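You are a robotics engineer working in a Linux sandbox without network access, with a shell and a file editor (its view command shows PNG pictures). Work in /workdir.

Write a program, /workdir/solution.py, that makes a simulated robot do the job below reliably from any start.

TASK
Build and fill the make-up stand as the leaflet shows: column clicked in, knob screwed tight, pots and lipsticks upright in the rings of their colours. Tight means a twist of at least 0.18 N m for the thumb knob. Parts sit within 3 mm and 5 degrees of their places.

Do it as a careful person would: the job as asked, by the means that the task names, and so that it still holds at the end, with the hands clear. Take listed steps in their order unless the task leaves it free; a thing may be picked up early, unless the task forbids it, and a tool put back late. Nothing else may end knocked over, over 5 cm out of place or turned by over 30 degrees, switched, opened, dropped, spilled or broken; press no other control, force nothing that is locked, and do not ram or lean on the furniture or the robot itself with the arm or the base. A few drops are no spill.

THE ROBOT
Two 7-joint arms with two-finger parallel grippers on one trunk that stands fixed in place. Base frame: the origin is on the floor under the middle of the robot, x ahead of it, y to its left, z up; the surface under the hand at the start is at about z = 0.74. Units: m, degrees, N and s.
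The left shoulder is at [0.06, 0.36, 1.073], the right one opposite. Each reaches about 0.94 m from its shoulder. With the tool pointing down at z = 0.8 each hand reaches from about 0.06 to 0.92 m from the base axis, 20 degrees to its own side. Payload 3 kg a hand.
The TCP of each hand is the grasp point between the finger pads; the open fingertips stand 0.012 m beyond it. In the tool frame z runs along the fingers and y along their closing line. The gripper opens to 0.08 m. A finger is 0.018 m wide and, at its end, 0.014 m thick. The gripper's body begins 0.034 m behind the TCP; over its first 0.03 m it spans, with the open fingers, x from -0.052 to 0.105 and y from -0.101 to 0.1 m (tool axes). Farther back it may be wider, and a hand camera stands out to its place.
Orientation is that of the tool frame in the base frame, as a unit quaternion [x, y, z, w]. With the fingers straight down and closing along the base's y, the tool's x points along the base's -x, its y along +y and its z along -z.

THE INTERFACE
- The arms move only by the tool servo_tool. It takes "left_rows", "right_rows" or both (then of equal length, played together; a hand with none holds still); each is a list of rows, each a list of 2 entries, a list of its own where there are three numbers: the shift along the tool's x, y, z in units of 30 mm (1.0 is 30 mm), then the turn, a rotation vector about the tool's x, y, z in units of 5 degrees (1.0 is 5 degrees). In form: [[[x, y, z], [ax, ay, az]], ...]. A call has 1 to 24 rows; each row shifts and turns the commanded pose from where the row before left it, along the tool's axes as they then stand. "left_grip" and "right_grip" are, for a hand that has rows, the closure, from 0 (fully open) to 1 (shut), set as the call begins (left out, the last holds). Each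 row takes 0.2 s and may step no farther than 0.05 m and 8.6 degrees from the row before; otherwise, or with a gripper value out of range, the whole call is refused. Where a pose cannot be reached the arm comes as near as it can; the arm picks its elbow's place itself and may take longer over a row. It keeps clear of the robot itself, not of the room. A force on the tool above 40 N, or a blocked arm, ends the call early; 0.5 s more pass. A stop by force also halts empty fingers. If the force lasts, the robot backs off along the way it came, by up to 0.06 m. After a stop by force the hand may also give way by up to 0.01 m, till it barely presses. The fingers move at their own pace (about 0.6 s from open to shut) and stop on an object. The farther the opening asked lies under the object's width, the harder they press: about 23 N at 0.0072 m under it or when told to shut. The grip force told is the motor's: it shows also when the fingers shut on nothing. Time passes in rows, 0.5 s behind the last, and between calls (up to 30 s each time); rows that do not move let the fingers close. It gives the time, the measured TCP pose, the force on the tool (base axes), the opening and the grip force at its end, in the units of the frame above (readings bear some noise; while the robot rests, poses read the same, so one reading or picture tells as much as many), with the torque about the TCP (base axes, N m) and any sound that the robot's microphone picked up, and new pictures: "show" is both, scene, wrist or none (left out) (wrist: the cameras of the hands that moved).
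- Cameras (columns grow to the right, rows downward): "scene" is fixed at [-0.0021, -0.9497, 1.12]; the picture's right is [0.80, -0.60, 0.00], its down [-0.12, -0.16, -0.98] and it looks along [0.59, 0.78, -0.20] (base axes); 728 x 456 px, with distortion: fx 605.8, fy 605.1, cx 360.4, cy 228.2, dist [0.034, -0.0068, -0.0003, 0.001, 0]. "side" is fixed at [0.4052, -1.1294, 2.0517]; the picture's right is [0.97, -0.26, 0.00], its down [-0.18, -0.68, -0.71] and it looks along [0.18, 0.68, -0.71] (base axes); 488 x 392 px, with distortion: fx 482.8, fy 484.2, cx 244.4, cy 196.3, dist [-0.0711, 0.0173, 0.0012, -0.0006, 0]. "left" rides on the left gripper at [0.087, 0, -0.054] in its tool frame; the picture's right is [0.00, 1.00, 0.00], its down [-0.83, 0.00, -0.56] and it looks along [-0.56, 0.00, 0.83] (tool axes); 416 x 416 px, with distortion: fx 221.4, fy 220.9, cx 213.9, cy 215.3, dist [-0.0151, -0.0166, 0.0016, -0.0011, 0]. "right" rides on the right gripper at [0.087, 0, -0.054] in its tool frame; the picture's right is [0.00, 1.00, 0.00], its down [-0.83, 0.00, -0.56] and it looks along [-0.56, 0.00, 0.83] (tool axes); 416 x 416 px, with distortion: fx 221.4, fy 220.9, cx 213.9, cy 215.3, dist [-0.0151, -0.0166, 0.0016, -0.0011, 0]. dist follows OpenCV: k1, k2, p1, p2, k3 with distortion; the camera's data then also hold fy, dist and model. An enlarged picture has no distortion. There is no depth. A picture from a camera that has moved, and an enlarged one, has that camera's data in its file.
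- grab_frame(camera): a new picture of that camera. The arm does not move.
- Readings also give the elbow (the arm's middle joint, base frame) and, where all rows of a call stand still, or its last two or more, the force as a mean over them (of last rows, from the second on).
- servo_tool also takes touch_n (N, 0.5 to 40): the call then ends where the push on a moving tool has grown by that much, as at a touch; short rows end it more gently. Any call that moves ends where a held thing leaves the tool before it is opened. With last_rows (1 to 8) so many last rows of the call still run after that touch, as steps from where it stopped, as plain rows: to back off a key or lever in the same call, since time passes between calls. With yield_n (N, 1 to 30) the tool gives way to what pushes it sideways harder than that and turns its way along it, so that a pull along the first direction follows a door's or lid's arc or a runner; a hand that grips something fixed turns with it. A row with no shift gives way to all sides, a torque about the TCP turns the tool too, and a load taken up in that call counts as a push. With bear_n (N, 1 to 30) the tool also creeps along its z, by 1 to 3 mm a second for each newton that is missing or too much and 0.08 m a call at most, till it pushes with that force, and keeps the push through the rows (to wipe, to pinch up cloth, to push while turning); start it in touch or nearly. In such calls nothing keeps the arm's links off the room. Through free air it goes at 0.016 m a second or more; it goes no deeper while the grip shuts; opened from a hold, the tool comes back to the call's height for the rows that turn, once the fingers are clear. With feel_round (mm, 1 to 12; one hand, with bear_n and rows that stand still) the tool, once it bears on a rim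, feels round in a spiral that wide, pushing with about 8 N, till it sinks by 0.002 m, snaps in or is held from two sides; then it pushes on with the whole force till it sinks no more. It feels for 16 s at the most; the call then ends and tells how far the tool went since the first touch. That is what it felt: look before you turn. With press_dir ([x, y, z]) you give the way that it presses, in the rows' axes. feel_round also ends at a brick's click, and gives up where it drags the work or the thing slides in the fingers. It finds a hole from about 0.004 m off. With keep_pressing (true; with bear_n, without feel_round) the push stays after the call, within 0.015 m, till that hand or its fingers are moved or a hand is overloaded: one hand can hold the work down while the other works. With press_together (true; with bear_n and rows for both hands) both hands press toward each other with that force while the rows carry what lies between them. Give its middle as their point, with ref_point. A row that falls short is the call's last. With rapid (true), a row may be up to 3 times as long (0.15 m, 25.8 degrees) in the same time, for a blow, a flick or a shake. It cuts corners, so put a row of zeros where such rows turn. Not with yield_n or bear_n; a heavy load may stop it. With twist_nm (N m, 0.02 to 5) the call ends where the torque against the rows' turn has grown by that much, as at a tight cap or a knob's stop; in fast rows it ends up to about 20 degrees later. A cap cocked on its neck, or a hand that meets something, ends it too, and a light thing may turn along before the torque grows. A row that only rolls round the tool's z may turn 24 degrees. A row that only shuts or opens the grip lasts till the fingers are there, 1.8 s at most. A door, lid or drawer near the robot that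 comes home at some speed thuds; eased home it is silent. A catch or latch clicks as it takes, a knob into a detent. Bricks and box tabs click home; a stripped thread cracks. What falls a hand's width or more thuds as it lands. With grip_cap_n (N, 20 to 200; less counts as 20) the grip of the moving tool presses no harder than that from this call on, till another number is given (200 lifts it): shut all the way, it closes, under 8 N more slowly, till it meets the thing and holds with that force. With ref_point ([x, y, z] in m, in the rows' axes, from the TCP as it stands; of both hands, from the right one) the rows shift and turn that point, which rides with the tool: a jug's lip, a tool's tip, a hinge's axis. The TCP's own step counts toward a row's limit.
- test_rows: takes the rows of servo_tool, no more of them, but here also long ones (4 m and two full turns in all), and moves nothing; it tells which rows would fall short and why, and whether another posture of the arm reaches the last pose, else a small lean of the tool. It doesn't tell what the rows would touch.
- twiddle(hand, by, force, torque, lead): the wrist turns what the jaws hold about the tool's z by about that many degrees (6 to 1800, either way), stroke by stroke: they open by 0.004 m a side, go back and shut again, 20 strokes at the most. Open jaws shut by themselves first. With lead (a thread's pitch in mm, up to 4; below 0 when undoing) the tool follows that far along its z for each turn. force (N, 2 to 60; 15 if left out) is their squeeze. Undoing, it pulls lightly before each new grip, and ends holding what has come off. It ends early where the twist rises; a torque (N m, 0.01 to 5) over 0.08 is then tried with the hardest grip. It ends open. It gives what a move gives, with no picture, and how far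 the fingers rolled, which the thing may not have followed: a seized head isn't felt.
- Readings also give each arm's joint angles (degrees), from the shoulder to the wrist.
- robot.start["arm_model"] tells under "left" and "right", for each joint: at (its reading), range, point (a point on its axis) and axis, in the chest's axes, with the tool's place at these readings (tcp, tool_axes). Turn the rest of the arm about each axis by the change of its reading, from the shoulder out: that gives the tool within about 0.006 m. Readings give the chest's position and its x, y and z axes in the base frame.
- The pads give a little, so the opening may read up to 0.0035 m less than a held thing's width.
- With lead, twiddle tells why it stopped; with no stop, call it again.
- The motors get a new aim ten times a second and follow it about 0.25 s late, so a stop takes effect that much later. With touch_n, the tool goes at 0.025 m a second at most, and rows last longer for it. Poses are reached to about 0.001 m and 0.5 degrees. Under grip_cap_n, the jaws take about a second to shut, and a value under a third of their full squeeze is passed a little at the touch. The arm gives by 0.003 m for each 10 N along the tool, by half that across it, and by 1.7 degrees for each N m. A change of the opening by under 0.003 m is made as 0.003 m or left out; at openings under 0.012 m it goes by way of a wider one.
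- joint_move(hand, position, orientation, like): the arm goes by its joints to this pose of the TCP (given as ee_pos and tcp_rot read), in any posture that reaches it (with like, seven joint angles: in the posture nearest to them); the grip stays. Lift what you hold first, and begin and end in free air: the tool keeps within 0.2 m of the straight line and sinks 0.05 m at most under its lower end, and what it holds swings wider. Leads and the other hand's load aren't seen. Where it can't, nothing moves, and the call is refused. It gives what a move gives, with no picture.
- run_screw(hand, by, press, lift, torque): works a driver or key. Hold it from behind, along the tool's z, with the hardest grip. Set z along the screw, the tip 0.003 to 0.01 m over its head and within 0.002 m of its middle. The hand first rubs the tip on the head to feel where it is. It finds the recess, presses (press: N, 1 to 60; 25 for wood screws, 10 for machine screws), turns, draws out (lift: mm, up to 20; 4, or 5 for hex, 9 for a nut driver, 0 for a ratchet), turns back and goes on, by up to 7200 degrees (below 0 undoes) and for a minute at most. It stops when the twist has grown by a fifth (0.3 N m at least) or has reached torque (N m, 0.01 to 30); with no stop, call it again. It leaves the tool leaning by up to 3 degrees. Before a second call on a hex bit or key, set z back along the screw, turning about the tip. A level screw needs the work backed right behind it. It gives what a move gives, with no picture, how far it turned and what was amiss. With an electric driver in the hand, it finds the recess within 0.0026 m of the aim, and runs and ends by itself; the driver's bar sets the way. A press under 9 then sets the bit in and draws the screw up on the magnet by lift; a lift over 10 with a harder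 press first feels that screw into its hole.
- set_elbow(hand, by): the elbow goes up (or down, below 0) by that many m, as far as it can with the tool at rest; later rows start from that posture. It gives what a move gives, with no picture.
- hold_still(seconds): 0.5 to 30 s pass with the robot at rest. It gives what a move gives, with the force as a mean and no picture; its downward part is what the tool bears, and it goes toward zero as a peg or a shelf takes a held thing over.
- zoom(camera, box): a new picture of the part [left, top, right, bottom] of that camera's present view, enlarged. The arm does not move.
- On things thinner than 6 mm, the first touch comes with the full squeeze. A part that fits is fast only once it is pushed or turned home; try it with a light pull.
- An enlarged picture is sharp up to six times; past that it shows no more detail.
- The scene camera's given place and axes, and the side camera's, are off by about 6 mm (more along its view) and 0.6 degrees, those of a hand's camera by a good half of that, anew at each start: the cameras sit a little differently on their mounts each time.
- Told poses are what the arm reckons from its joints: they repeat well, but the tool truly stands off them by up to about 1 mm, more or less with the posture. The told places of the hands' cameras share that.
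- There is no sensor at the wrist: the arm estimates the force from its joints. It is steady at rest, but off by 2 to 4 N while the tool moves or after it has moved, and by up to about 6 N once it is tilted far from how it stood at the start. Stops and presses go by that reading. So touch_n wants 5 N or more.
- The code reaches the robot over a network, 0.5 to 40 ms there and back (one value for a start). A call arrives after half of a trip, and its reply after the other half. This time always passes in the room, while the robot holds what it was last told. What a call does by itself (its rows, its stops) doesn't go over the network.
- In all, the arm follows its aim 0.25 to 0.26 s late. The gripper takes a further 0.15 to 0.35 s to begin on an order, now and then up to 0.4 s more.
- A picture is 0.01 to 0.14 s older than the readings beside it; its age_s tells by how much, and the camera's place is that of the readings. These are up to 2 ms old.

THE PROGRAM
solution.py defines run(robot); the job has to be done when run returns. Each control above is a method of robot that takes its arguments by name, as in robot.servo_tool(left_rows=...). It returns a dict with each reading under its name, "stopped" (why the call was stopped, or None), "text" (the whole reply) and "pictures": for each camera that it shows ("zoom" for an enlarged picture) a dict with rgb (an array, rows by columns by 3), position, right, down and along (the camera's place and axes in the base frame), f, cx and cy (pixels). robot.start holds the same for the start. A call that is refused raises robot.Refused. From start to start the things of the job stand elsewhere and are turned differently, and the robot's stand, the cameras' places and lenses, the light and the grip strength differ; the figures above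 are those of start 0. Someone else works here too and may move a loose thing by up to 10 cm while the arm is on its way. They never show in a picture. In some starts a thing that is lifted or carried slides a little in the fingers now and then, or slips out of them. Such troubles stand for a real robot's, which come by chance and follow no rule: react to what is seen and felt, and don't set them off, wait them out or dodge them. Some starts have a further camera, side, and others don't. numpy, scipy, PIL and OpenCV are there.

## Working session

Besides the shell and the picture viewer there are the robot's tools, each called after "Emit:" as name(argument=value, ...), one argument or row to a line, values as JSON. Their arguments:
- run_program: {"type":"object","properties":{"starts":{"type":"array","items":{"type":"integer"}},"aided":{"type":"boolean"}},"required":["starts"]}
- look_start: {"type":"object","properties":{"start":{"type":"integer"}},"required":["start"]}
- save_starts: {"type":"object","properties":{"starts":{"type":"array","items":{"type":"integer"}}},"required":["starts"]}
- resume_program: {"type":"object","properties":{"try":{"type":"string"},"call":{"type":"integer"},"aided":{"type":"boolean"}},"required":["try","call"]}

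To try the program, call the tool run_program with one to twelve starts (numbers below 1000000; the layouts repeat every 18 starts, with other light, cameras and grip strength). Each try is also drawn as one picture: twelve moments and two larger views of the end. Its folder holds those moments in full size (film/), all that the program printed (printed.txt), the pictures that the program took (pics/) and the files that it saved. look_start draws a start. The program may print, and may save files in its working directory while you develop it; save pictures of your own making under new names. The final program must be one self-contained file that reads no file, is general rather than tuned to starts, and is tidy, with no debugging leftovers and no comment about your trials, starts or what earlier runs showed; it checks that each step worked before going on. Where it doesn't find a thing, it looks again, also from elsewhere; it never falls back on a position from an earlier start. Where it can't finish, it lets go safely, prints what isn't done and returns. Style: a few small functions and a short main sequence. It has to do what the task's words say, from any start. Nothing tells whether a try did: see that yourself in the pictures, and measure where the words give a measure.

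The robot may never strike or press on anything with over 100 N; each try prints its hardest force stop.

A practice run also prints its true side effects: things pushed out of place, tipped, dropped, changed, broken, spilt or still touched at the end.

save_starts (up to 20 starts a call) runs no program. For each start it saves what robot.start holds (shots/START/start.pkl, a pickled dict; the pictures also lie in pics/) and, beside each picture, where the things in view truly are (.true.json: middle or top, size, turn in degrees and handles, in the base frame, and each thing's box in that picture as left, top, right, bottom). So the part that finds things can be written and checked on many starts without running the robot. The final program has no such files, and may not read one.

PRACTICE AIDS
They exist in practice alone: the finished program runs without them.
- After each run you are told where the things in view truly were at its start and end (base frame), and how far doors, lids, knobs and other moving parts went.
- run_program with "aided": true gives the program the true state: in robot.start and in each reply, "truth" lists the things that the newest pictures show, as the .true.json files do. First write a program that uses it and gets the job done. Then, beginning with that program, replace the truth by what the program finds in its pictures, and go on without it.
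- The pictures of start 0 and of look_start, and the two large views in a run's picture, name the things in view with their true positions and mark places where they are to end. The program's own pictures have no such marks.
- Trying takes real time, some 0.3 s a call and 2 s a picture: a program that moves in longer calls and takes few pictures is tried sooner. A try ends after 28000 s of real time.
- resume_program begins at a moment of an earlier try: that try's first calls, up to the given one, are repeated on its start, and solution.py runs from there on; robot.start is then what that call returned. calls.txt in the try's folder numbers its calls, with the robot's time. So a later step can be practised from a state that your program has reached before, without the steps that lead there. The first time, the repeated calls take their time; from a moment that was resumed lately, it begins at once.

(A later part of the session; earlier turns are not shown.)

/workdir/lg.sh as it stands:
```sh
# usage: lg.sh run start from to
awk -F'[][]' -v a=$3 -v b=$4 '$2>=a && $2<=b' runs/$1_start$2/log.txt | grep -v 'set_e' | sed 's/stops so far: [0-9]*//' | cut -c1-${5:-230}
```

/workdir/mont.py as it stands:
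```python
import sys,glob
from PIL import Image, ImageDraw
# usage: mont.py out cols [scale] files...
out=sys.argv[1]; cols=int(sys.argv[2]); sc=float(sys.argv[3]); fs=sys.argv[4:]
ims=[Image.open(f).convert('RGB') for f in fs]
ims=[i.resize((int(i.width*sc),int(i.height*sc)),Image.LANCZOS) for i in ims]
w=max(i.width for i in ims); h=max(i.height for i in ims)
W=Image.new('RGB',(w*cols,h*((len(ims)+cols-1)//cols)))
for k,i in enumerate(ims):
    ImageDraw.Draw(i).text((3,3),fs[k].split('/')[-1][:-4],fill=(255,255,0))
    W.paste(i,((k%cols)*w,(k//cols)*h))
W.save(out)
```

View /workdir/v/a.png

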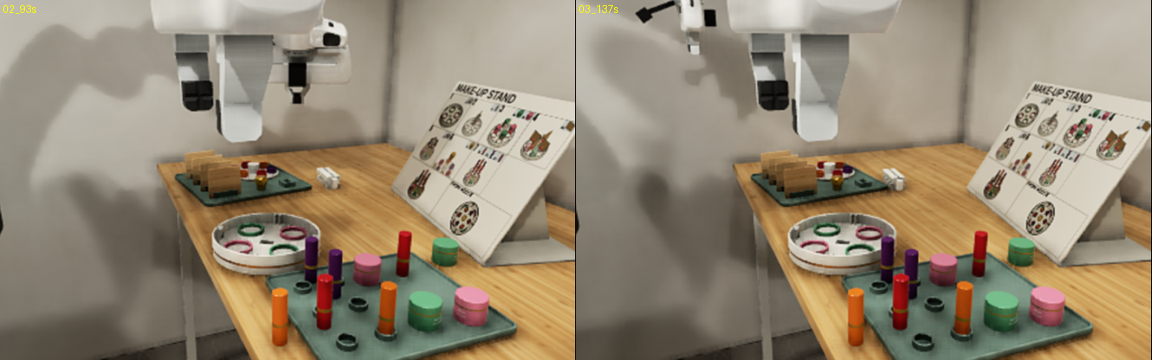

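```bash
cd /workdir && sh lg.sh 031 240 205 345 200 | cut -c1-200 | head -48; python3 mont.py v/a.png 4 0.6 runs/031_start240/fit_{232,177}_pot.jpg $(ls runs/031_start240/fit_*_base.jpg | awk -F_ '$3>232' | sed -n '1p;5p;9p') $(ls runs/031_start240/fit_*_divider.jpg | awk -F_ '$3>232' | sed -n '3p;6p;12p')
```

```text
[205] fit base m0.70 (0.5 0.2 0.1) (0.0 0.0 0.3) at (650.5 -3.6 758.2) 
[205] seat pot m0.76 (0.3 -0.9 0.0) (-1.2 -0.5 -0.0) at (661.4 -60.5 758.6) 
[205] GRASP green pot right cost 4.8 tilt 15 dir 75 cam -77 reach 0.591 at (741.1 -332.8 781.5)
[208]    joint r  (660.3 -62.2 996.3) F (-0.6 -0.6 -1.6) w53.0   [-1.9, 21.6, 26.3, 108.8, 26.4, 39.8, -83.1]
[210] fit pot m0.43 (-1.1 -0.7 0.0) (0.0 0.0 4.7) at (740.6 -317.8 750.4) 
[213] lower 0.5 (0.4 -0.2) Fz -1
[216] held pot m0.38 (-0.0 0.1 4.6) (-0.2 6.3 -0.0)  #6 (m0 0.19)
[219] fit base m0.63 (-0.8 1.1 1.2) (0.0 0.0 0.1) at (649.7 -2.5 759.4) 
[223] held pot m0.35 (-0.4 0.1 0.7) (0.0 -0.0 0.0)  
[224] fit base m0.69 (-0.3 -0.1 -1.1) (0.0 0.0 0.3) at (649.4 -2.6 758.4) 
[228] lower 0.9 (0.0 0.2) Fz -1
[232] fit base m0.70 (-0.1 0.5 -0.2) (0.0 0.0 -0.0) at (649.3 -2.1 758.1) 
[232] seat pot m0.62 (-0.9 -0.8 2.9) (-0.7 1.3 -0.0) at (637.5 53.0 760.7) #2 (m0 0.46)
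[232] GRASP divider left cost 1.2 tilt 15 dir -1 cam 179 reach 0.453 at (637.1 294.4 803.0)
[237] fit divider m0.73 (-1.8 0.4 0.0) (-0.0 -0.0 -0.2) at (635.3 294.8 747.0) 
[240] lower -0.5 (-0.3 0.2) Fz 1
[244] fit base m0.72 (0.1 2.0 0.3) (0.0 -0.0 -0.0) at (649.4 -0.1 758.4) 
[248] held divider m0.34 (-0.1 -0.2 0.4) (0.1 0.0 -0.0)  
[249] fit base m0.73 (-0.7 -1.0 0.4) (-0.0 -0.0 -0.1) at (648.8 -1.2 758.8) 
[255] lower -0.5 (1.1 -0.8) Fz 2
[259] fit base m0.71 (2.1 -0.6 -0.4) (-0.0 -0.0 0.1) at (650.9 -1.8 758.4) 
[259] seat divider m0.70 (0.1 0.1 0.0) (0.4 -0.4 0.0) at (607.8 27.3 758.0) 
[259] GRASP divider left cost 1.2 tilt 15 dir -1 cam 179 reach 0.449 at (638.2 352.2 802.9)
[262] fit divider m0.73 (-0.9 -0.0 0.0) (0.0 -0.0 -0.1) at (637.3 352.2 746.9) 
[265] lower 0.1 (-0.0 -0.1) Fz 0
[270] fit base m0.60 (1.3 -0.7 0.7) (0.0 0.0 -0.1) at (652.2 -2.5 759.2) 
[274] held divider m0.36 (3.9 -0.3 14.3) (0.1 0.1 0.3)  #4 (m0 0.21)
[275] fit base m0.63 (-0.1 1.0 -1.0) (0.0 0.0 -0.2) at (652.1 -1.5 758.2) 
[282] lower -2.9 (0.9 -0.0) Fz 4
[286] fit base m0.65 (-0.1 -0.1 -1.1) (0.0 0.0 -0.0) at (652.0 -1.7 757.1) 
[286] seat divider m0.77 (-0.4 0.3 -0.0) (0.1 0.2 0.0) at (680.8 41.7 757.1) 
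[286] GRASP divider left cost 2.0 tilt 15 dir -1 cam 179 reach 0.453 at (639.1 409.9 803.0)
[289]    joint l  (679.9 39.8 995.0) F (0.3 0.5 1.0) w16.1   [16.6, 32.2, 8.8, 84.7, 12.2, 66.2, -105.0]
[292] fit divider m0.74 (-0.2 0.6 0.0) (-0.0 -0.0 -0.2) at (638.9 410.5 747.0) 
[295] lower 1.0 (0.3 -0.1) Fz 2
[300] fit base m0.74 (-0.4 -2.4 1.9) (0.0 0.0 0.2) at (651.6 -4.1 759.0) 
[304] held divider m0.49 (-0.0 -0.1 1.4) (0.1 -0.3 0.3)  
[305] fit base m0.76 (-0.1 0.3 -0.4) (0.0 0.0 -0.1) at (651.4 -3.8 758.6) 
[313] lower -1.2 (0.9 0.2) Fz 7
[317] fit base m0.66 (-0.2 0.1 -0.2) (0.0 0.0 0.0) at (651.2 -3.6 758.4) 
[317] seat divider m0.81 (0.5 0.6 0.0) (1.1 0.1 0.0) at (622.6 -46.2 758.5) 
[317] GRASP divider right cost 3.0 tilt 15 dir -2 cam 178 reach 0.703 at (627.0 231.7 802.9)
[319]    joint l  (622.6 -44.1 993.5) F (-0.5 0.4 0.9) w16.1   [47.5, 30.6, -10.3, 87.8, -11.1, 63.6, 99.8]
[325] fit divider m0.57 (-1.7 -0.3 -0.0) (0.0 0.0 0.7) at (625.3 231.4 746.9) 
[328] lower -0.1 (0.4 -0.1) Fz -1
[333] fit base m0.62 (1.5 -0.3 -0.3) (0.0 0.0 0.2) at (652.7 -3.9 758.1) 
[337] held divider m0.36 (0.5 -0.2 1.4) (-0.2 -0.0 0.0)  
[338] fit base m0.61 (0.2 0.7 -0.2) (0.0 0.0 -0.2) at (652.9 -3.2 757.9) 
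```

View /workdir/v/a.png

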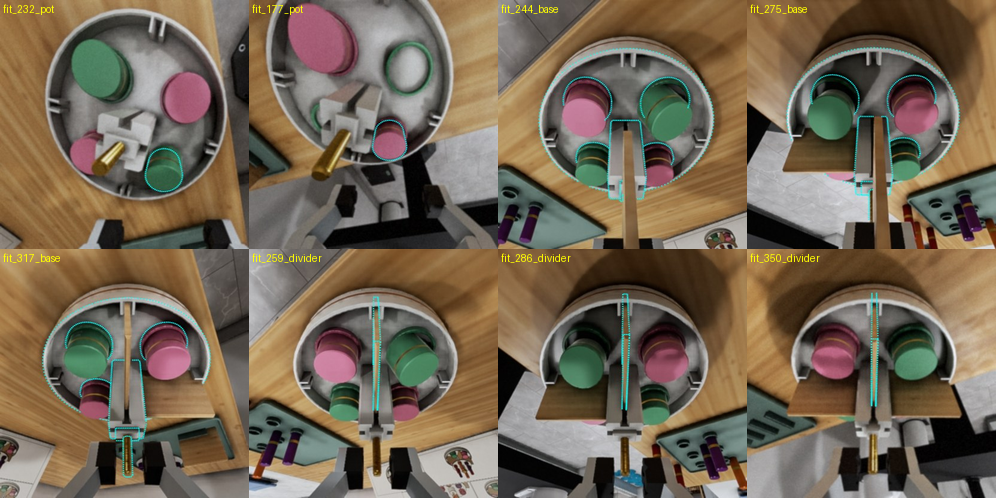

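```bash
cd /workdir && sh lg.sh 031 240 100 206 200 | grep 'GRASP\|fit pot\|SURVEY'; grep -h '\] fit \(pot\|lipstick\|knob\|divider\|column\|deck\)' runs/031*/log.txt | grep '#' | awk '{print $3,$4,$5,$6,$7,$8,$9,$10,$14,$15,$16,$17}' | head -40; python3 mont.py v/a.png 4 0.6 $(ls runs/031_start240/fit_*_pot.jpg | sed -n '4,5p;8,13p')
```

```text
[124] GRASP pink pot right cost 3.9 tilt 0 dir 144 cam -165 reach 0.685 at (820.1 -255.1 776.1)
[130] fit pot m0.88 (-1.2 0.3 0.2) (-0.0 0.0 0.0) at (818.8 -254.8 747.2) 
[150] GRASP green pot right cost 3.9 tilt 0 dir -80 cam -75 reach 0.599 at (739.4 -331.9 776.0)
[154] fit pot m0.60 (2.3 14.8 3.4) (29.0 0.1 -1.9) at (741.7 -317.1 750.4) #5 (m0 0.36)
[154] GRASP pink pot right cost 4.0 tilt 0 dir 2 cam -135 reach 0.689 at (831.0 -386.3 776.0)
[157] fit pot m0.99 (-0.2 0.0 0.2) (-0.0 0.0 -0.0) at (830.9 -386.3 747.2) 
[177] GRASP green pot right cost 4.1 tilt 30 dir 0 cam -180 reach 0.693 at (909.0 -285.0 774.3)
[184] fit pot m0.72 (-1.9 0.4 -0.1) (0.0 0.0 0.0) at (909.6 -284.6 739.9) 
[205] GRASP green pot right cost 4.8 tilt 15 dir 75 cam -77 reach 0.591 at (741.1 -332.8 781.5)
divider m0.63 (4.5 5.9 -3.8) (4.4 -2.0 1.0) 743.1) #33 (m0 0.27)
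divider m0.71 (2.7 2.2 -2.1) (4.3 -1.1 0.4) 744.8) #33 (m0 0.41)
divider m0.74 (2.5 0.8 4.4) (2.7 -3.1 0.0) 751.4) #36 (m0 0.20)
divider m0.83 (1.6 -0.2 -1.6) (2.3 -0.7 0.7) 745.4) #33 (m0 0.49)
deck m0.57 (5.7 9.1 0.1) (-0.0 0.0 7.5) 844.5) #1 (m0 0.24)
divider m0.76 (8.8 -0.5 -5.3) (-10.3 5.4 178.8) 741.7) #51 (m0 0.38)
column m0.66 (0.9 2.3 -0.2) (-89.5 -9.0 0.8) 757.0) #1 (m0 0.56)
pot m0.60 (2.3 14.8 3.4) (29.0 0.1 -1.9) 750.4) #5 (m0 0.36)
column m0.53 (-1.2 1.0 0.1) (-62.7 -64.6 -0.1) 757.2) #1 (m0 0.41)
pot m0.68 (-5.2 12.9 2.4) (25.4 13.0 0.9) 749.4) #5 (m0 0.44)
pot m0.94 (4.7 -11.2 0.7) (-27.6 -13.7 -6.3) 750.0) #5 (m0 0.36)
deck m0.79 (-1.8 14.3 0.2) (0.0 0.0 -178.3) 747.2) #13 (m0 0.12)
pot m1.00 (-0.6 0.0 4.4) (1.7 -1.3 2.6) 751.5) #5 (m0 0.47)
pot m0.60 (1.5 0.8 -35.9) (-180.0 0.0 -0.0) 740.1) #1 (m0 0.60)
```

View /workdir/v/a.png

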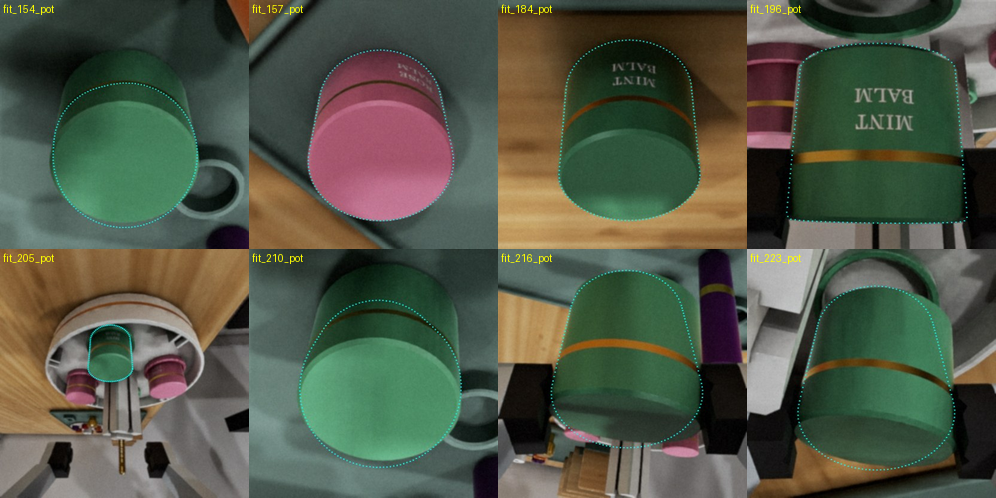

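```bash
cd /workdir && grep -H '\] fit \(pot\|divider\)' runs/031*/log.txt | grep '#' | sed 's/runs.031_start//; s/.log.txt//' | cut -c1-120; sh lg.sh 031 237 380 460 170 | grep -v 'fit base' | head -24; python3 mont.py v/a.png 6 0.5 $(grep -H '\] fit divider' runs/031*/log.txt | grep '#' | sed 's/log.txt:\[/fit_/; s/\].*/_divider.jpg/')  runs/031_start243/fit_{749,786}_lipstick.jpg
```

```text
235:[325] fit divider m0.63 (4.5 5.9 -3.8) (4.4 -2.0 1.0) at (640.3 494.9 743.1) #33 (m0 0.27)
235:[357] fit divider m0.71 (2.7 2.2 -2.1) (4.3 -1.1 0.4) at (650.5 378.2 744.8) #33 (m0 0.41)
235:[385] fit divider m0.74 (2.5 0.8 4.4) (2.7 -3.1 0.0) at (656.7 319.1 751.4) #36 (m0 0.20)
235:[417] fit divider m0.83 (1.6 -0.2 -1.6) (2.3 -0.7 0.7) at (643.6 433.9 745.4) #33 (m0 0.49)
237:[385] fit divider m0.76 (8.8 -0.5 -5.3) (-10.3 5.4 178.8) at (625.0 378.8 741.7) #51 (m0 0.38)
240:[154] fit pot m0.60 (2.3 14.8 3.4) (29.0 0.1 -1.9) at (741.7 -317.1 750.4) #5 (m0 0.36)
241:[247] fit pot m0.68 (-5.2 12.9 2.4) (25.4 13.0 0.9) at (635.0 -285.1 749.4) #5 (m0 0.44)
241:[252] fit pot m0.94 (4.7 -11.2 0.7) (-27.6 -13.7 -6.3) at (639.7 -296.3 750.0) #5 (m0 0.36)
244:[161] fit pot m1.00 (-0.6 0.0 4.4) (1.7 -1.3 2.6) at (811.7 -200.5 751.5) #5 (m0 0.47)
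251:[164] fit pot m0.60 (1.5 0.8 -35.9) (-180.0 0.0 -0.0) at (894.3 -304.8 740.1) #1 (m0 0.60)
[382]    joint l  (620.1 -30.2 993.9) F (2.3 0.2 0.7) w16.0   [46.2, 29.1, -9.3, 89.8, -12.7, 64.0, 102.0]
[385] fit divider m0.76 (8.8 -0.5 -5.3) (-10.3 5.4 178.8) at (625.0 378.8 741.7) #51 (m0 0.38)
[385] GRASP divider left cost 3.7 tilt 7 dir -28 cam 175 reach 0.455 at (617.9 382.6 804.2)
[388] fit divider m0.59 (-0.3 -0.4 0.0) (-0.0 0.0 0.4) at (624.8 378.4 741.8) 
[391] lower -0.9 (-0.1 -0.3) Fz -2
[394] held divider m0.65 (0.9 0.4 -2.1) (0.1 0.4 -0.6)  
[401] held divider m0.52 (0.4 -0.4 -0.6) (0.0 0.4 0.5)  
[408] held divider m0.51 (0.2 -0.4 11.3) (-0.2 0.2 0.3)  #3 (m0 0.38)
[417] held divider m0.55 (0.3 0.0 -0.8) (0.0 0.3 0.1)  
[423] held divider m0.47 (0.1 -0.0 -0.7) (-0.2 0.1 -0.1)  
[432] held divider m0.48 (0.4 0.0 -0.8) (0.2 0.3 0.1)  
[439] held divider m0.50 (0.1 -0.0 -0.8) (-0.2 0.1 -0.1)  
[448] held divider m0.50 (0.2 -0.0 -1.9) (0.3 0.2 0.2)  
[455] held divider m0.39 (0.1 0.2 -2.2) (0.0 0.1 -0.2)  
[459] TROUBLE the divider does not go in elbow y 0.416Traceback (most recent call last):
  File "/workdir/mont.py", line 5, in <module>
    ims=[Image.open(f).convert('RGB') for f in fs]
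         ~~~~~~~~~~^^^
    fp = builtins.open(filename, "rb")
FileNotFoundError: [Errno 2] No such file or directory: 'runs/031_start243/fit_749_lipstick.jpg'
```

View /workdir/v/a.png

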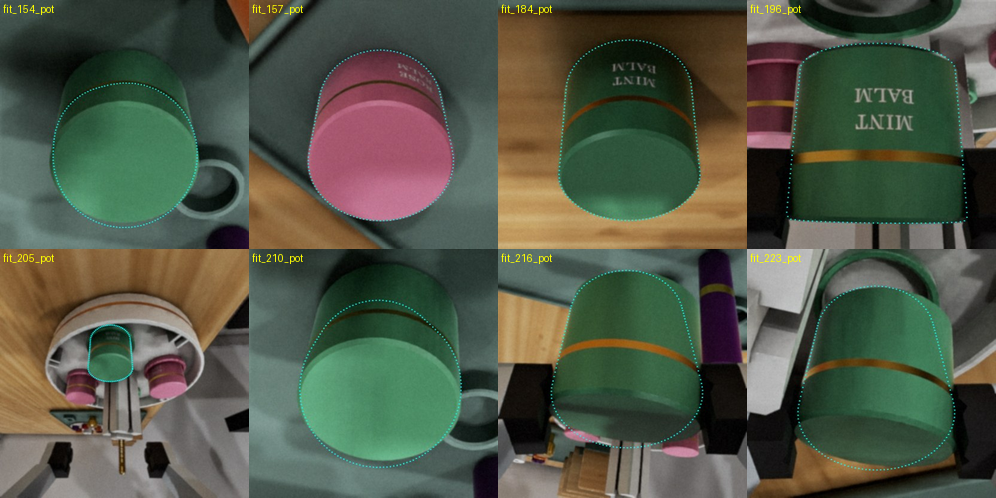

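```bash
cd /workdir && python3 mont.py v/b.png 5 0.55 $(grep -H '\] fit divider' runs/031*/log.txt | grep '#' | sed 's/log.txt:\[/fit_/; s/\].*/_divider.jpg/') runs/031_start244/fit_161_pot.jpg runs/031_start241/fit_252_pot.jpg $(ls runs/031_start243/fit_7[45]*_lipstick.jpg | tail -1) $(ls runs/031_start239/fit_02*_base.jpg runs/031_start243/fit_02*_base.jpg); for s in 239 243; do sh lg.sh 031 $s 24 32 150 | tail -5; done; sh lg.sh 031 235 443 500 150 | grep -v 'survey seat'| head -8; sh lg.sh 031 246 359 400 150 | head -9
```

```text
[24] SURVEY 20 loose 0 filled; down: [('column', '(877.3 179.7 757.1)')]
[24] GRASP base right cost 0.0 tilt 0 dir -7 cam -68 reach 0.586 at (621.7 1.9 780.8)
[28] fit base m0.90 (1.2 -0.3 0.0) (-0.0 0.0 -0.0) at (709.9 37.0 758.8) 
[31] lower 0.0 (-0.2 0.5) Fz 2
[32] TROUBLE the fingers missed the base elbow y 0.384
[24] SURVEY 20 loose 0 filled; down: [('column', '(941.1 403.5 757.0)')]
[24] GRASP base right cost 0.0 tilt 0 dir -23 cam -34 reach 0.651 at (642.8 84.8 780.8)
[28] fit base m0.84 (3.0 0.3 0.3) (0.0 -0.0 0.2) at (698.7 162.9 759.1) 
[31] lower -0.3 (-1.0 -0.3) Fz -0
[32] TROUBLE the fingers missed the base elbow y 0.390
[443] fit base m0.70 (0.1 0.3 -0.1) (0.0 -0.0 0.2) at (647.8 20.5 757.8) 
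[443] seat divider m0.81 (0.6 -0.5 0.0) (-0.4 -0.8 -0.0) at (691.8 -8.7 758.0) 
[443] GRASP deck left cost 0.0 tilt 0 dir 38 cam 96 reach 0.641 at (774.1 469.1 772.0)
[446]    joint l  (678.5 -0.2 994.0) F (1.0 -1.7 -0.2) w44.0   [19.6, 52.2, 21.9, 50.2, -16.5, 96.3, -177.9]
[449] fit deck m0.85 (0.8 0.9 0.2) (0.0 0.0 0.5) at (774.9 470.0 747.2) 
[451] lower 8.3 (0.2 0.5) Fz 1
[451] TROUBLE something is in the way to the deck elbow y 0.404
[470]    joint r  (449.6 -459.1 1079.6) F (0.2 -0.4 0.5) w80.0   [-14.0, -26.1, -0.3, 144.0, 0.0, 62.0, -14.1]
[359] GRASP knob left cost 0.0 tilt 0 dir 98 cam -135 reach 0.653 at (785.0 245.6 773.0)
[362]    joint l  (645.6 3.5 992.9) F (0.2 -0.1 0.2) w43.8   [29.8, 27.7, 1.7, 91.6, -0.5, 60.1, -95.1]
[365] fit knob m0.60 (-0.1 1.3 -0.0) (-0.0 0.0 0.0) at (784.9 246.9 747.0) 
[368] lower 0.3 (-0.2 -0.8) Fz 2
[369] TROUBLE the fingers missed the knob elbow y 0.387
[377]    joint l  (783.6 246.5 992.3) F (0.2 -0.4 -0.8) w80.1   [8.8, 37.8, 0.2, 75.0, -0.6, 67.4, 54.2]
[397] survey seat knob m0.00 False (0.7 -0.7 -0.0)
[397] SURVEY 10 loose 10 filled; down: []
[397] GRASP knob left cost 5.0 tilt 0 dir 143 cam 45 reach 0.704 at (844.7 317.8 773.0)
```

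View /workdir/v/b.png

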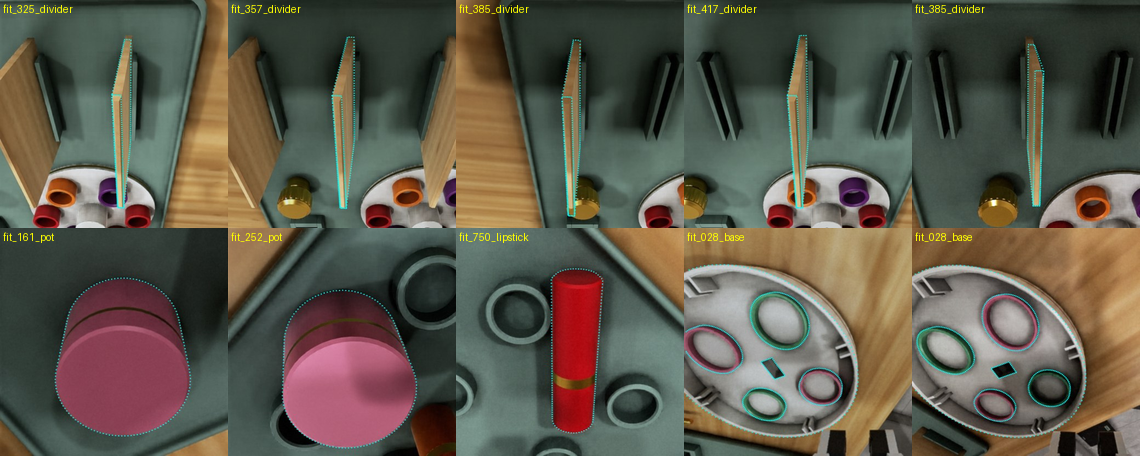

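```bash
cd /workdir && for s in 031_start239 031_start243 028_start209; do awk -F'[][]' '$2>=32 && $2<=75' runs/$s/log.txt | grep 'GRASP\|fit base' | head -2 | cut -c1-130; done; sh lg.sh 031 235 470 510 150 | grep 'GRASP\|fit deck' | head -3;  sh lg.sh 031 241 36 130 170 | grep -v 'survey seat\|joint' | head -24
```

```text
[63] GRASP base left cost 0.0 tilt 0 dir 71 cam 113 reach 0.661 at (692.4 -30.6 781.7)
[67] fit base m0.82 (-0.2 1.4 -0.5) (0.0 0.0 -0.1) at (778.8 7.4 759.3) 
[63] GRASP base left cost 0.0 tilt 0 dir -45 cam 95 reach 0.524 at (583.5 56.2 781.8)
[67] fit base m0.82 (0.1 1.6 -0.3) (0.0 0.0 -0.1) at (677.3 65.3 759.5) 
[58] GRASP base right cost 0.0 tilt 0 dir -33 cam -102 reach 0.669 at (663.6 88.6 780.9)
[62] fit base m0.89 (3.9 1.5 0.3) (0.0 -0.0 -0.1) at (759.4 70.3 759.2) 
[482] GRASP deck left cost 0.0 tilt 0 dir 29 cam -144 reach 0.604 at (741.7 422.1 772.0)
[488] fit deck m0.85 (1.0 0.2 0.5) (0.0 -0.0 0.0) at (742.7 422.3 747.5) 
[508] GRASP knob left cost 0.0 tilt 0 dir 168 cam -135 reach 0.610 at (749.9 333.2 773.0)
[37] fit base m0.87 (-0.7 2.9 -2.5) (0.0 0.0 0.9) at (648.6 2.7 758.9) 
[37] GRASP column left cost 15.9 tilt 25 dir 11 cam -169 reach 0.713 at (892.1 154.9 767.9)
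[43] fit column m0.53 (-1.2 1.0 0.1) (-62.7 -64.6 -0.1) at (939.0 201.3 757.2) #1 (m0 0.41)
[43] GRASP column left cost 14.2 tilt 25 dir 11 cam 11 reach 0.712 at (890.7 156.0 768.0)
[48] fit column m0.49 (-0.2 0.4 -0.0) (0.0 0.0 0.4) at (938.8 201.8 757.2) 
[51] lower 0.5 (-0.5 0.1) Fz -3
[52] TROUBLE the fingers missed the column elbow y 0.387
[82] SURVEY 20 loose 0 filled; down: [('column', '(822.0 199.5 757.1)')]
[82] GRASP column left cost 3.8 tilt 0 dir 79 cam 79 reach 0.699 at (824.9 214.2 761.1)
[86] fit column m0.79 (-0.2 -0.9 0.1) (0.0 -0.0 -0.2) at (833.1 255.5 757.2) 
[89] lower 0.1 (0.3 0.7) Fz -2
[91]    servo l  (825.0 213.9 841.4) F (-0.6 1.2 -3.5) w0.0 the held thing left the tool 
[91] TROUBLE the column has slipped out of the fingers elbow y 0.387
[118] SURVEY 20 loose 0 filled; down: [('column', '(887.5 192.5 757.1)')]
[118] GRASP column left cost 11.6 tilt 25 dir 21 cam -159 reach 0.700 at (880.5 187.4 767.9)
[122] fit column m0.55 (-0.9 0.3 0.0) (-0.0 0.0 -0.3) at (919.3 240.7 757.1) 
[125] lower 0.3 (0.0 -0.7) Fz -3
[130] lower 0.4 (-0.1 0.1) Fz 1
```

```bash
cd /workdir; ls; wc -l src/*.py sol.py; cat build.sh; cat ed.py
```

```text
__pycache__
all4.sh
build.sh
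c1.py
c2.py
cal.py
devlib.py
drop.py
dv.py
e1.py
e2.py
e3.py
e4.py
e5.py
e6.py
ed.py
fc.npy
full.py
geo.py
hook.py
lg.sh
m1.npy
m1.py
m10.py
m2.py
m3.py
m4.py
m5.py
m6.py
m7.py
m8.py
m9.py
mont.py
mounts.pkl
ortho.py
pics
runs
shots
sol.py
solution.py
src
src_018
src_020
src_023
src_026
src_028
src_031
st.py
start0
t1.py
t10.py
t11.py
t12.py
t13.py
t14.py
t15.py
t16.py
t17.py
t18.py
t19.py
t2.py
t20.py
t21.py
t22.py
t23.py
t24.py
t25.py
t26.py
t27.py
t28.py
t29.py
t3.py
t30.py
t31.py
t32.py
t33.py
t34.py
t35.py
t36.py
t37.py
t38.py
t39.py
t4.py
t40.py
t41.py
t42.py
t43.py
t44.py
t45.py
t46.py
t5.py
t6.py
t7.py
t8.py
t9.py
tr.py
truth.py
v
   117 src/a_geometry.py
   185 src/b_parts.py
   261 src/c_vision.py
   267 src/d_hand.py
   334 src/e_scene.py
   274 src/f_job.py
  1438 sol.py
  2876 total
#!/bin/sh
cd /workdir && cat src/*.py > sol.py
def sub(f,a,b,n=1):
    s=open('/workdir/src/'+f).read(); assert s.count(a)>=1,(f,a); assert n==0 or s.count(a)==n,(f,a,s.count(a)); open('/workdir/src/'+f,'w').write(s.replace(a,b))
def block(f,start,end,new):
    s=open('/workdir/src/'+f).read(); i=s.index(start); j=s.index(end,i) if end else len(s); open('/workdir/src/'+f,'w').write(s[:i]+new+s[j:])
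```

```bash
cd /workdir; cat src/a_geometry.py src/b_parts.py
```

```text
"""Builds and fills the make-up stand: column, pots, dividers, deck, knob, lipsticks.

Every part is a set of coloured convex solids. The same solids serve to find the part in
the hand cameras' pictures, to measure its pose by its outline, and to keep the hand clear.
Lengths are in metres, except in the part drawings, which are in millimetres.
"""
from collections import Counter
from contextlib import suppress
from copy import copy
from dataclasses import dataclass, field, replace
from functools import cache
from itertools import product

import cv2
import numpy as np
from numpy.linalg import inv, norm
from scipy.ndimage import maximum_filter
from scipy.spatial import ConvexHull, KDTree
from scipy.spatial.transform import Rotation

MM = 0.001
TABLE, TRAY = 0.740, 0.747
OPEN = 0.08
SEEN = 0.3                                         # the least share of an outline that counts as seen
LIKELY, SURE = 0.52, 0.9                           # the merits from which a find counts, and needs no second thought


class Trouble(Exception):
    """A step did not work; the scene has to be looked at again."""


# ---------------------------------------------------------------- geometry

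def pose(at=(0, 0, 0), yaw=0, pitch=0, roll=0):
    T = np.eye(4)
    T[:3, :3] = Rotation.from_euler('ZYX', [yaw, pitch, roll], degrees=True).as_matrix()
    T[:3, 3] = at
    return T


def apply(T, points):
    return points @ T[:3, :3].T + T[:3, 3]


def spun(count):
    return np.array([pose(yaw=360 * k / count) for k in range(count)])


def raised(T, by):
    return pose((0, 0, by)) @ T


def heading(v):
    return np.degrees(np.arctan2(v[..., 1], v[..., 0]))


def polar(radius, angle, z=0):
    return np.array([radius * np.cos(np.radians(angle)), radius * np.sin(np.radians(angle)), z])


def turn_of(T):
    return Rotation.from_matrix(T[:3, :3]).as_rotvec(degrees=True)


def unit(v):
    return v / (norm(v, axis=-1, keepdims=True) + 1e-12)


def wrapped(angle):
    return (angle + 180) % 360 - 180


def between(start, end, share):
    """A pose on the straight line and the shortest turn."""
    T = pose(start[:3, 3] * (1 - share) + end[:3, 3] * share)
    T[:3, :3] = start[:3, :3] @ Rotation.from_rotvec(share * turn_of(inv(start) @ end), degrees=True).as_matrix()
    return T


def steps_between(start, end, step, turn=5):
    count = int(max(norm(end[:3, 3] - start[:3, 3]) / step, norm(turn_of(inv(start) @ end)) / turn)) + 1
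    return [between(start, end, k / count) for k in range(1, count + 1)]


def box(xs, ys, zs):
    return np.array(list(product(xs, ys, zs))) * MM


def lathe(*profile, at=(0, 0, 0), sides=40):
    return np.array([polar(r, a * 360 / sides, z) + at for r, z in profile for a in range(sides)]) * MM


def slab(x, y, bevel, *heights):
    return np.vstack([box((-x + dx, x - dx), (-y + dy, y - dy), heights)
                      for dx, dy in ((bevel, 0), (0, bevel))])


class Solid:
    """A convex shape of one colour. Flat and hollow ones hide nothing."""

    def __init__(self, corners, colour=None, hides=True):
        self.corners, self.colour, self.planes = corners, colour, None
        if hides:
            self.planes = np.unique(ConvexHull(corners).equations.round(6), axis=0)

    def depth_outside(self, points):
        return (points @ self.planes[:, :3].T + self.planes[:, 3]).max(-1)

    def blocks(self, eye, points):
        """Which of the lines of sight from the eye to the points pass through the solid."""
        start = self.planes[:, :3] @ eye + self.planes[:, 3] + 0.2 * MM
        slope = (points - eye) @ self.planes[:, :3].T + 1e-12
        enter = np.where(slope < 0, -start / slope, 0).max(1)
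        leave = np.where(slope > 0, -start / slope, 1).min(1)
        return enter < np.minimum(leave, 0.995)


# ---------------------------------------------------------------- the parts

@dataclass(eq=False)
class Kind:
    name: str
    solids: list
    likes: np.ndarray = None                       # turns after which it is just the same
    rests: list = field(default_factory=list)      # poses in which it can stand or lie at z = 0
    core: list = field(default_factory=list)       # (points, colour): where it shows that colour
    halo: list = field(default_factory=list)       # (points, colour): where that colour has ended
    grips: list = field(default_factory=list)
    twins: list = field(default_factory=list)      # other poses with nearly the same outline
    mark: np.ndarray = None                        # rows of points across what tells its ends apart

    def middle(self):
        corners = np.vstack([s.corners for s in self.solids])
        return (corners.min(0) + corners.max(0)) / 2

    def has_heading(self, T):
        """Whether a turn about the vertical makes a difference to the part in that pose."""
        return len(self.likes) < 24 or abs(T[2, 2]) < 0.9


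@dataclass(eq=False)
class Thing:
    kind: Kind
    pose: np.ndarray

    def corners(self):
        return apply(self.pose, np.vstack([s.corners for s in self.kind.solids]))

    def middle(self):
        return apply(self.pose, self.kind.middle())


class Grip:
    """A hold at height z on a part. With a positive pitch the hand leans away from its camera.

    back takes the part out to the fingertips. A rough grip only serves to bring the part to a better place:
    with a skew it may turn the part as it closes, with a slant it sets the part down leaning.
    """

    def __init__(self, z, width, cost, pitch=0, back=0, spin=0, x=0, y=0, roll=0, skew=0, slant=0, rough=False):
        self.hold, self.approach = (pose(yaw=spin) @ pose(np.array([x, y, z]) * MM, roll=roll + skew * share)
                                    @ pose(pitch=180 + pitch + slant * share) @ pose((0, 0, -back * MM)) for share in (0, 1))
        self.width, self.cost, self.skew, self.slant, self.rough = width * MM, cost, skew, slant, rough
        self.opening = min((width + 12 + 1.2 * abs(skew)) * MM, OPEN)


def lying(half_length, height):
    return pose((-half_length * MM, 0, height * MM), pitch=90)


def flipped(height):
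    return pose((0, 0, height * MM), roll=180)


def stripe(radius, z, across):
    """Rows of points round a part, each reaching so far to both sides."""
    row = np.linspace(-1, 1, 9)[:, None] * across + [radius, 0, z]
    return np.array([apply(pose(yaw=a), row) for a in range(0, 360, 15)]) * MM


def can(name, colour, radius, height, solids, holds, lean, waists, rock, mark=None):
    """A round part. holds: (depth under its top, back, cost). lean: the most pitch for fitting it.

    waists: the heights at which it can be taken when it lies or stands on its head.
    rock: the slant from which it surely settles on its foot.
    """
    halo = [np.array([polar(radius + 6, a + turn, z) for turn in (-25, 25) for z in (0, height)]) * MM
            for a in (0, 90, 180, 270)] + [lathe((radius / 2, z), sides=4) for z in (-12, height + 12)]
    core = lathe((radius - 3, 3), (radius - 3, height / 2), (radius - 3, height - 1), sides=6)
    grips = [Grip(height - depth, 2 * radius, cost + abs(pitch) / 15, pitch, back, rough=abs(pitch) > lean)
             for depth, back, cost in holds for pitch in (0, 15, -15, 30, -30, 36, 40, 45, -45)]
    grips += [Grip(height - 7, 2 * radius, 12, side * pitch, x=side * (13 + radius / 4), rough=True)
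              for side in (1, -1) for pitch in (40, 46)]
    grips += [Grip(z, 2 * radius, 3 + (back + slant) / 5, side * pitch, back, slant=side * slant, rough=True)
              for z in waists for back in (0, 6) for side in (1, -1) for slant in {0, rock}
              for pitch in (30, 45, 52, 70, 90, 110, 118, 128, 135)]
    grips += [Grip(height / 2, height, 8 + back / 6, back=back, roll=roll, rough=True) for roll in (90, -90) for back in (0, 6, 12)]
    return Kind(name, solids, spun(24), [pose(), lying(height / 2, radius)], [(core, colour)], [(h, colour) for h in halo],
                grips, [flipped(height)], mark)


def tray(x, y):
    def border(inset, z, count):
        along = np.linspace(-1, 1, count)
        return np.vstack([box(along * (x - inset - 8), (inset - y, y - inset), [z]),
                          box((inset - x, x - inset), along * (y - inset - 8), [z])])
    return Kind('tray', [Solid(border(0, 9, 24), 'tray', False), Solid(border(4, 13, 24), None, False)], spun(2), [pose()],
                [(border(6, 7, 6), 'tray')], [(border(-6, 7, 6), 'tray')])


def ring_marks(rings, radius, z):
    return [(lathe((radius, z), at=at, sides=8), colour) for at, colour in rings]


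BASE_RADIUS, BASE_FLOOR, RIM_TOP = 95.5, 18, 20
COLUMN_TOP, STUD_TOP, DECK_FLOOR, HUB_TOP = 86, 126, 6, 30
POT_RINGS = [(polar(57, 45 + 90 * k), ('pink', 'green')[k % 2]) for k in range(4)]
STICK_RINGS = [(polar(49, 60 * k), ('red', 'purple', 'orange')[k % 3]) for k in range(6)]

BASE = Kind('base', [Solid(lathe((24.85, 0), (24.85, 7.4), (24, 8.2), at=at), colour, False) for at, colour in POT_RINGS]
            + [Solid(box((-12.3, 12.3), (-7.2, 7.2), [0]), 'dark', False),
               Solid(lathe((BASE_RADIUS, RIM_TOP), sides=96), 'white', False),
               Solid(lathe((BASE_RADIUS, -BASE_FLOOR), (BASE_RADIUS, 0)))],
            spun(2), [pose((0, 0, BASE_FLOOR * MM))],
            ring_marks(POT_RINGS, 23.5, 3) + [(lathe((94, 16), sides=16), 'white')],
            ring_marks(POT_RINGS, 34, 3) + [(lathe((110, RIM_TOP), sides=16), 'white')],
            [Grip(22, 3, 0, spin=a + b, y=y) for a in (0, 90) for b in (20, 45, 70) for y in (-94, 94)])

COLUMN = Kind('column', [Solid(slab(17, 17, 2, 0, COLUMN_TOP), 'plastic'),
                         Solid(slab(12, 7, 0, -10, 0), 'plastic'),
                         Solid(slab(11, 6, 0, COLUMN_TOP, 93), 'plastic'),
                         Solid(lathe((3.8, 93), (3.8, STUD_TOP - 1), (3, STUD_TOP), sides=16), 'brass')],
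              spun(2), [lying(43, 17), pose((0, 0, 12 * MM))],
              [(box((-11, 11), (-11, 11), heights), 'plastic') for heights in ((6, 30), (56, 80))],
              [(apply(pose(yaw=a), box([23], (-17, 17), (10, 43, 76))), 'plastic') for a in (0, 90, 180, 270)]
              + [(box((-17, 17), (-17, 17), [z]), 'plastic') for z in (-12, 98)],
              [Grip(78, 34, cost, pitch, back, spin) for spin in (0, 90) for pitch, back, cost in ((-45, 3, 0), (-42, 5, 2), (-50, 3, 4))]
              + [Grip(43 + end * (33 - 0.4 * abs(skew)), 34, abs(skew) / 7 + abs(end) + back / 8, pitch, back, spin,
                      skew=skew, rough=True) for end in (-1, 0, 1) for back in (4, 12)
                 for pitch in (-130, -110, -90, -65, 50, 65, 90, 110, 125, 135) for spin in (0, 90)
                 for skew in (0, -15, 15, -25, 25, -35, 35)],
              [pose(yaw=a) for a in range(15, 180, 15)] + [flipped(COLUMN_TOP) @ pose(yaw=a) for a in (0, 90)],
              np.vstack([stripe(3.8, z, (0, 9, 0))[::2] for z in (106, 113, 120)]))

FACE = [box((-30, -10, 10, 30), [0], [z]) for z in (15, 40, 60)]
DIVIDER = Kind('divider', [Solid(slab(40, 2, 0, 0, 70), 'wood'), Solid(slab(40, 2, 0, 70), 'wood', False)],
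               np.vstack([spun(2), spun(2) @ flipped(70)]), [pose((0, 35 * MM, 2 * MM), roll=90), pose()],
               [(row, 'wood') for row in FACE] + [(box((-30, -15, 0, 15, 30), [0], [z]), 'edge') for z in (0, 70)]
               + [(box([x], [0], (15, 30, 45, 60)), 'edge') for x in (-40, 40)],
               [],
               [Grip(z, 4, (z - 56) / 4 + abs(pitch + 15) / 8, pitch) for z in (56, 63) for pitch in (0, 15, -15, -25)]
               + [Grip(35, 70, abs(pitch) / 10 + abs(x) / 20, pitch, 11.5 + abs(pitch) / 6, x=x, roll=roll, rough=True)
                  for roll in (90, -90) for x in (0, 22, -22) for pitch in (0, 15, -15, 30)])

DECK = Kind('deck', [Solid(lathe((13.5, DECK_FLOOR), (13.5, 22), at=at), colour) for at, colour in STICK_RINGS]
            + [Solid(lathe((68, 0), (68, DECK_FLOOR))), Solid(lathe((16, DECK_FLOOR), (16, HUB_TOP))),
               Solid(lathe((68, DECK_FLOOR), sides=96), 'white', False),
               Solid(lathe((16, HUB_TOP)), 'white', False), Solid(lathe((4.5, HUB_TOP)), 'dark', False)],
            spun(2), [pose()], ring_marks(STICK_RINGS, 12, 20), ring_marks(STICK_RINGS, 22, 20),
            [Grip(25, 32, abs(pitch) / 10, pitch, spin=spin) for spin in (0, 60, 120) for pitch in (0, 10, -10, 20)])

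KNOB = can('knob', 'brass', 15, 34, [Solid(lathe((10.5, 0), (10.5, 13)), 'metal'),
                                     Solid(lathe((11, 13), (15.2, 17), (15.2, 31), (12.3, 34)), 'metal'),
                                     Solid(lathe((12.3, 34)), 'metal', False)], [(8, 0, 0)], 0, (20, 25), 15)

POTS = {colour: can(colour + ' pot', colour, 21, 36, [Solid(lathe((20, 0), (20.7, 0.8), (20.7, 35.2), (20, 36)), colour)],
                    [(12, 0, 0), (7, 0, 1), (6, 5, 2), (6, 9, 4)], 30, (10, 26), 20, stripe(20.7, 25, (0, 0, 5)))
        for colour in ('pink', 'green')}

STICKS = {colour: can(colour + ' lipstick', colour, 10, 72, [Solid(lathe((9, 0), (9.8, 0.8), (9.8, 70.5), (8.3, 72)), colour)],
                      [(22, 0, 0), (12, 0, 1), (7, 3, 2)], 30, (14, 36, 58), 0, stripe(9.8, 25, (0, 0, 7)))
          for colour in ('red', 'purple', 'orange')}

TRAYS = [tray(141, 130), tray(134.5, 118)]

BOARD = np.array([(100, -210, 165), (0, -210, 0), (0, 210, 0), (100, 210, 165)]) * MM
LEAFLET = Kind('leaflet', [Solid(BOARD[k:k + 2], 'white', False) for k in range(3)]
               + [Solid(np.vstack([BOARD, box([172], (-210, 210), (0, 283))]))], spun(1), [pose()],
               [(box([10], ys, [16]), 'white') for ys in ((-195, -150), (-50, 50), (150, 195))]
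               + [(box([-20], (-180, -60, 60, 180), [0]), 'wood')],
               [(box((0, 20), (-235, 235), [0]), 'white')])


@dataclass(eq=False)
class Seat:
    """Where a part belongs, in the frame of the base."""
    kind: Kind
    pose: np.ndarray
    depth: float                                   # how far above that it first meets the stand
    play: float                                    # how far above it may stop under a light push


DECK_SEAT = pose((0, 0, COLUMN_TOP * MM))
STAGES = [[Seat(COLUMN, pose(), 10 * MM, 5 * MM)],
          [Seat(POTS[colour], pose(at * MM), 8 * MM, 4 * MM) for at, colour in POT_RINGS],
          [Seat(DIVIDER, pose(polar(52 * MM, a), a), COLUMN_TOP * MM, 7 * MM) for a in (0, 90, 180, 270)],
          [Seat(DECK, DECK_SEAT, 40 * MM, 3 * MM)],
          [Seat(KNOB, raised(DECK_SEAT, HUB_TOP * MM), 10 * MM, 9.5 * MM)],
          [Seat(STICKS[colour], DECK_SEAT @ pose((at + [0, 0, DECK_FLOOR]) * MM), 16 * MM, 6 * MM) for at, colour in STICK_RINGS]]
SEATS = [seat for stage in STAGES for seat in stage]
```

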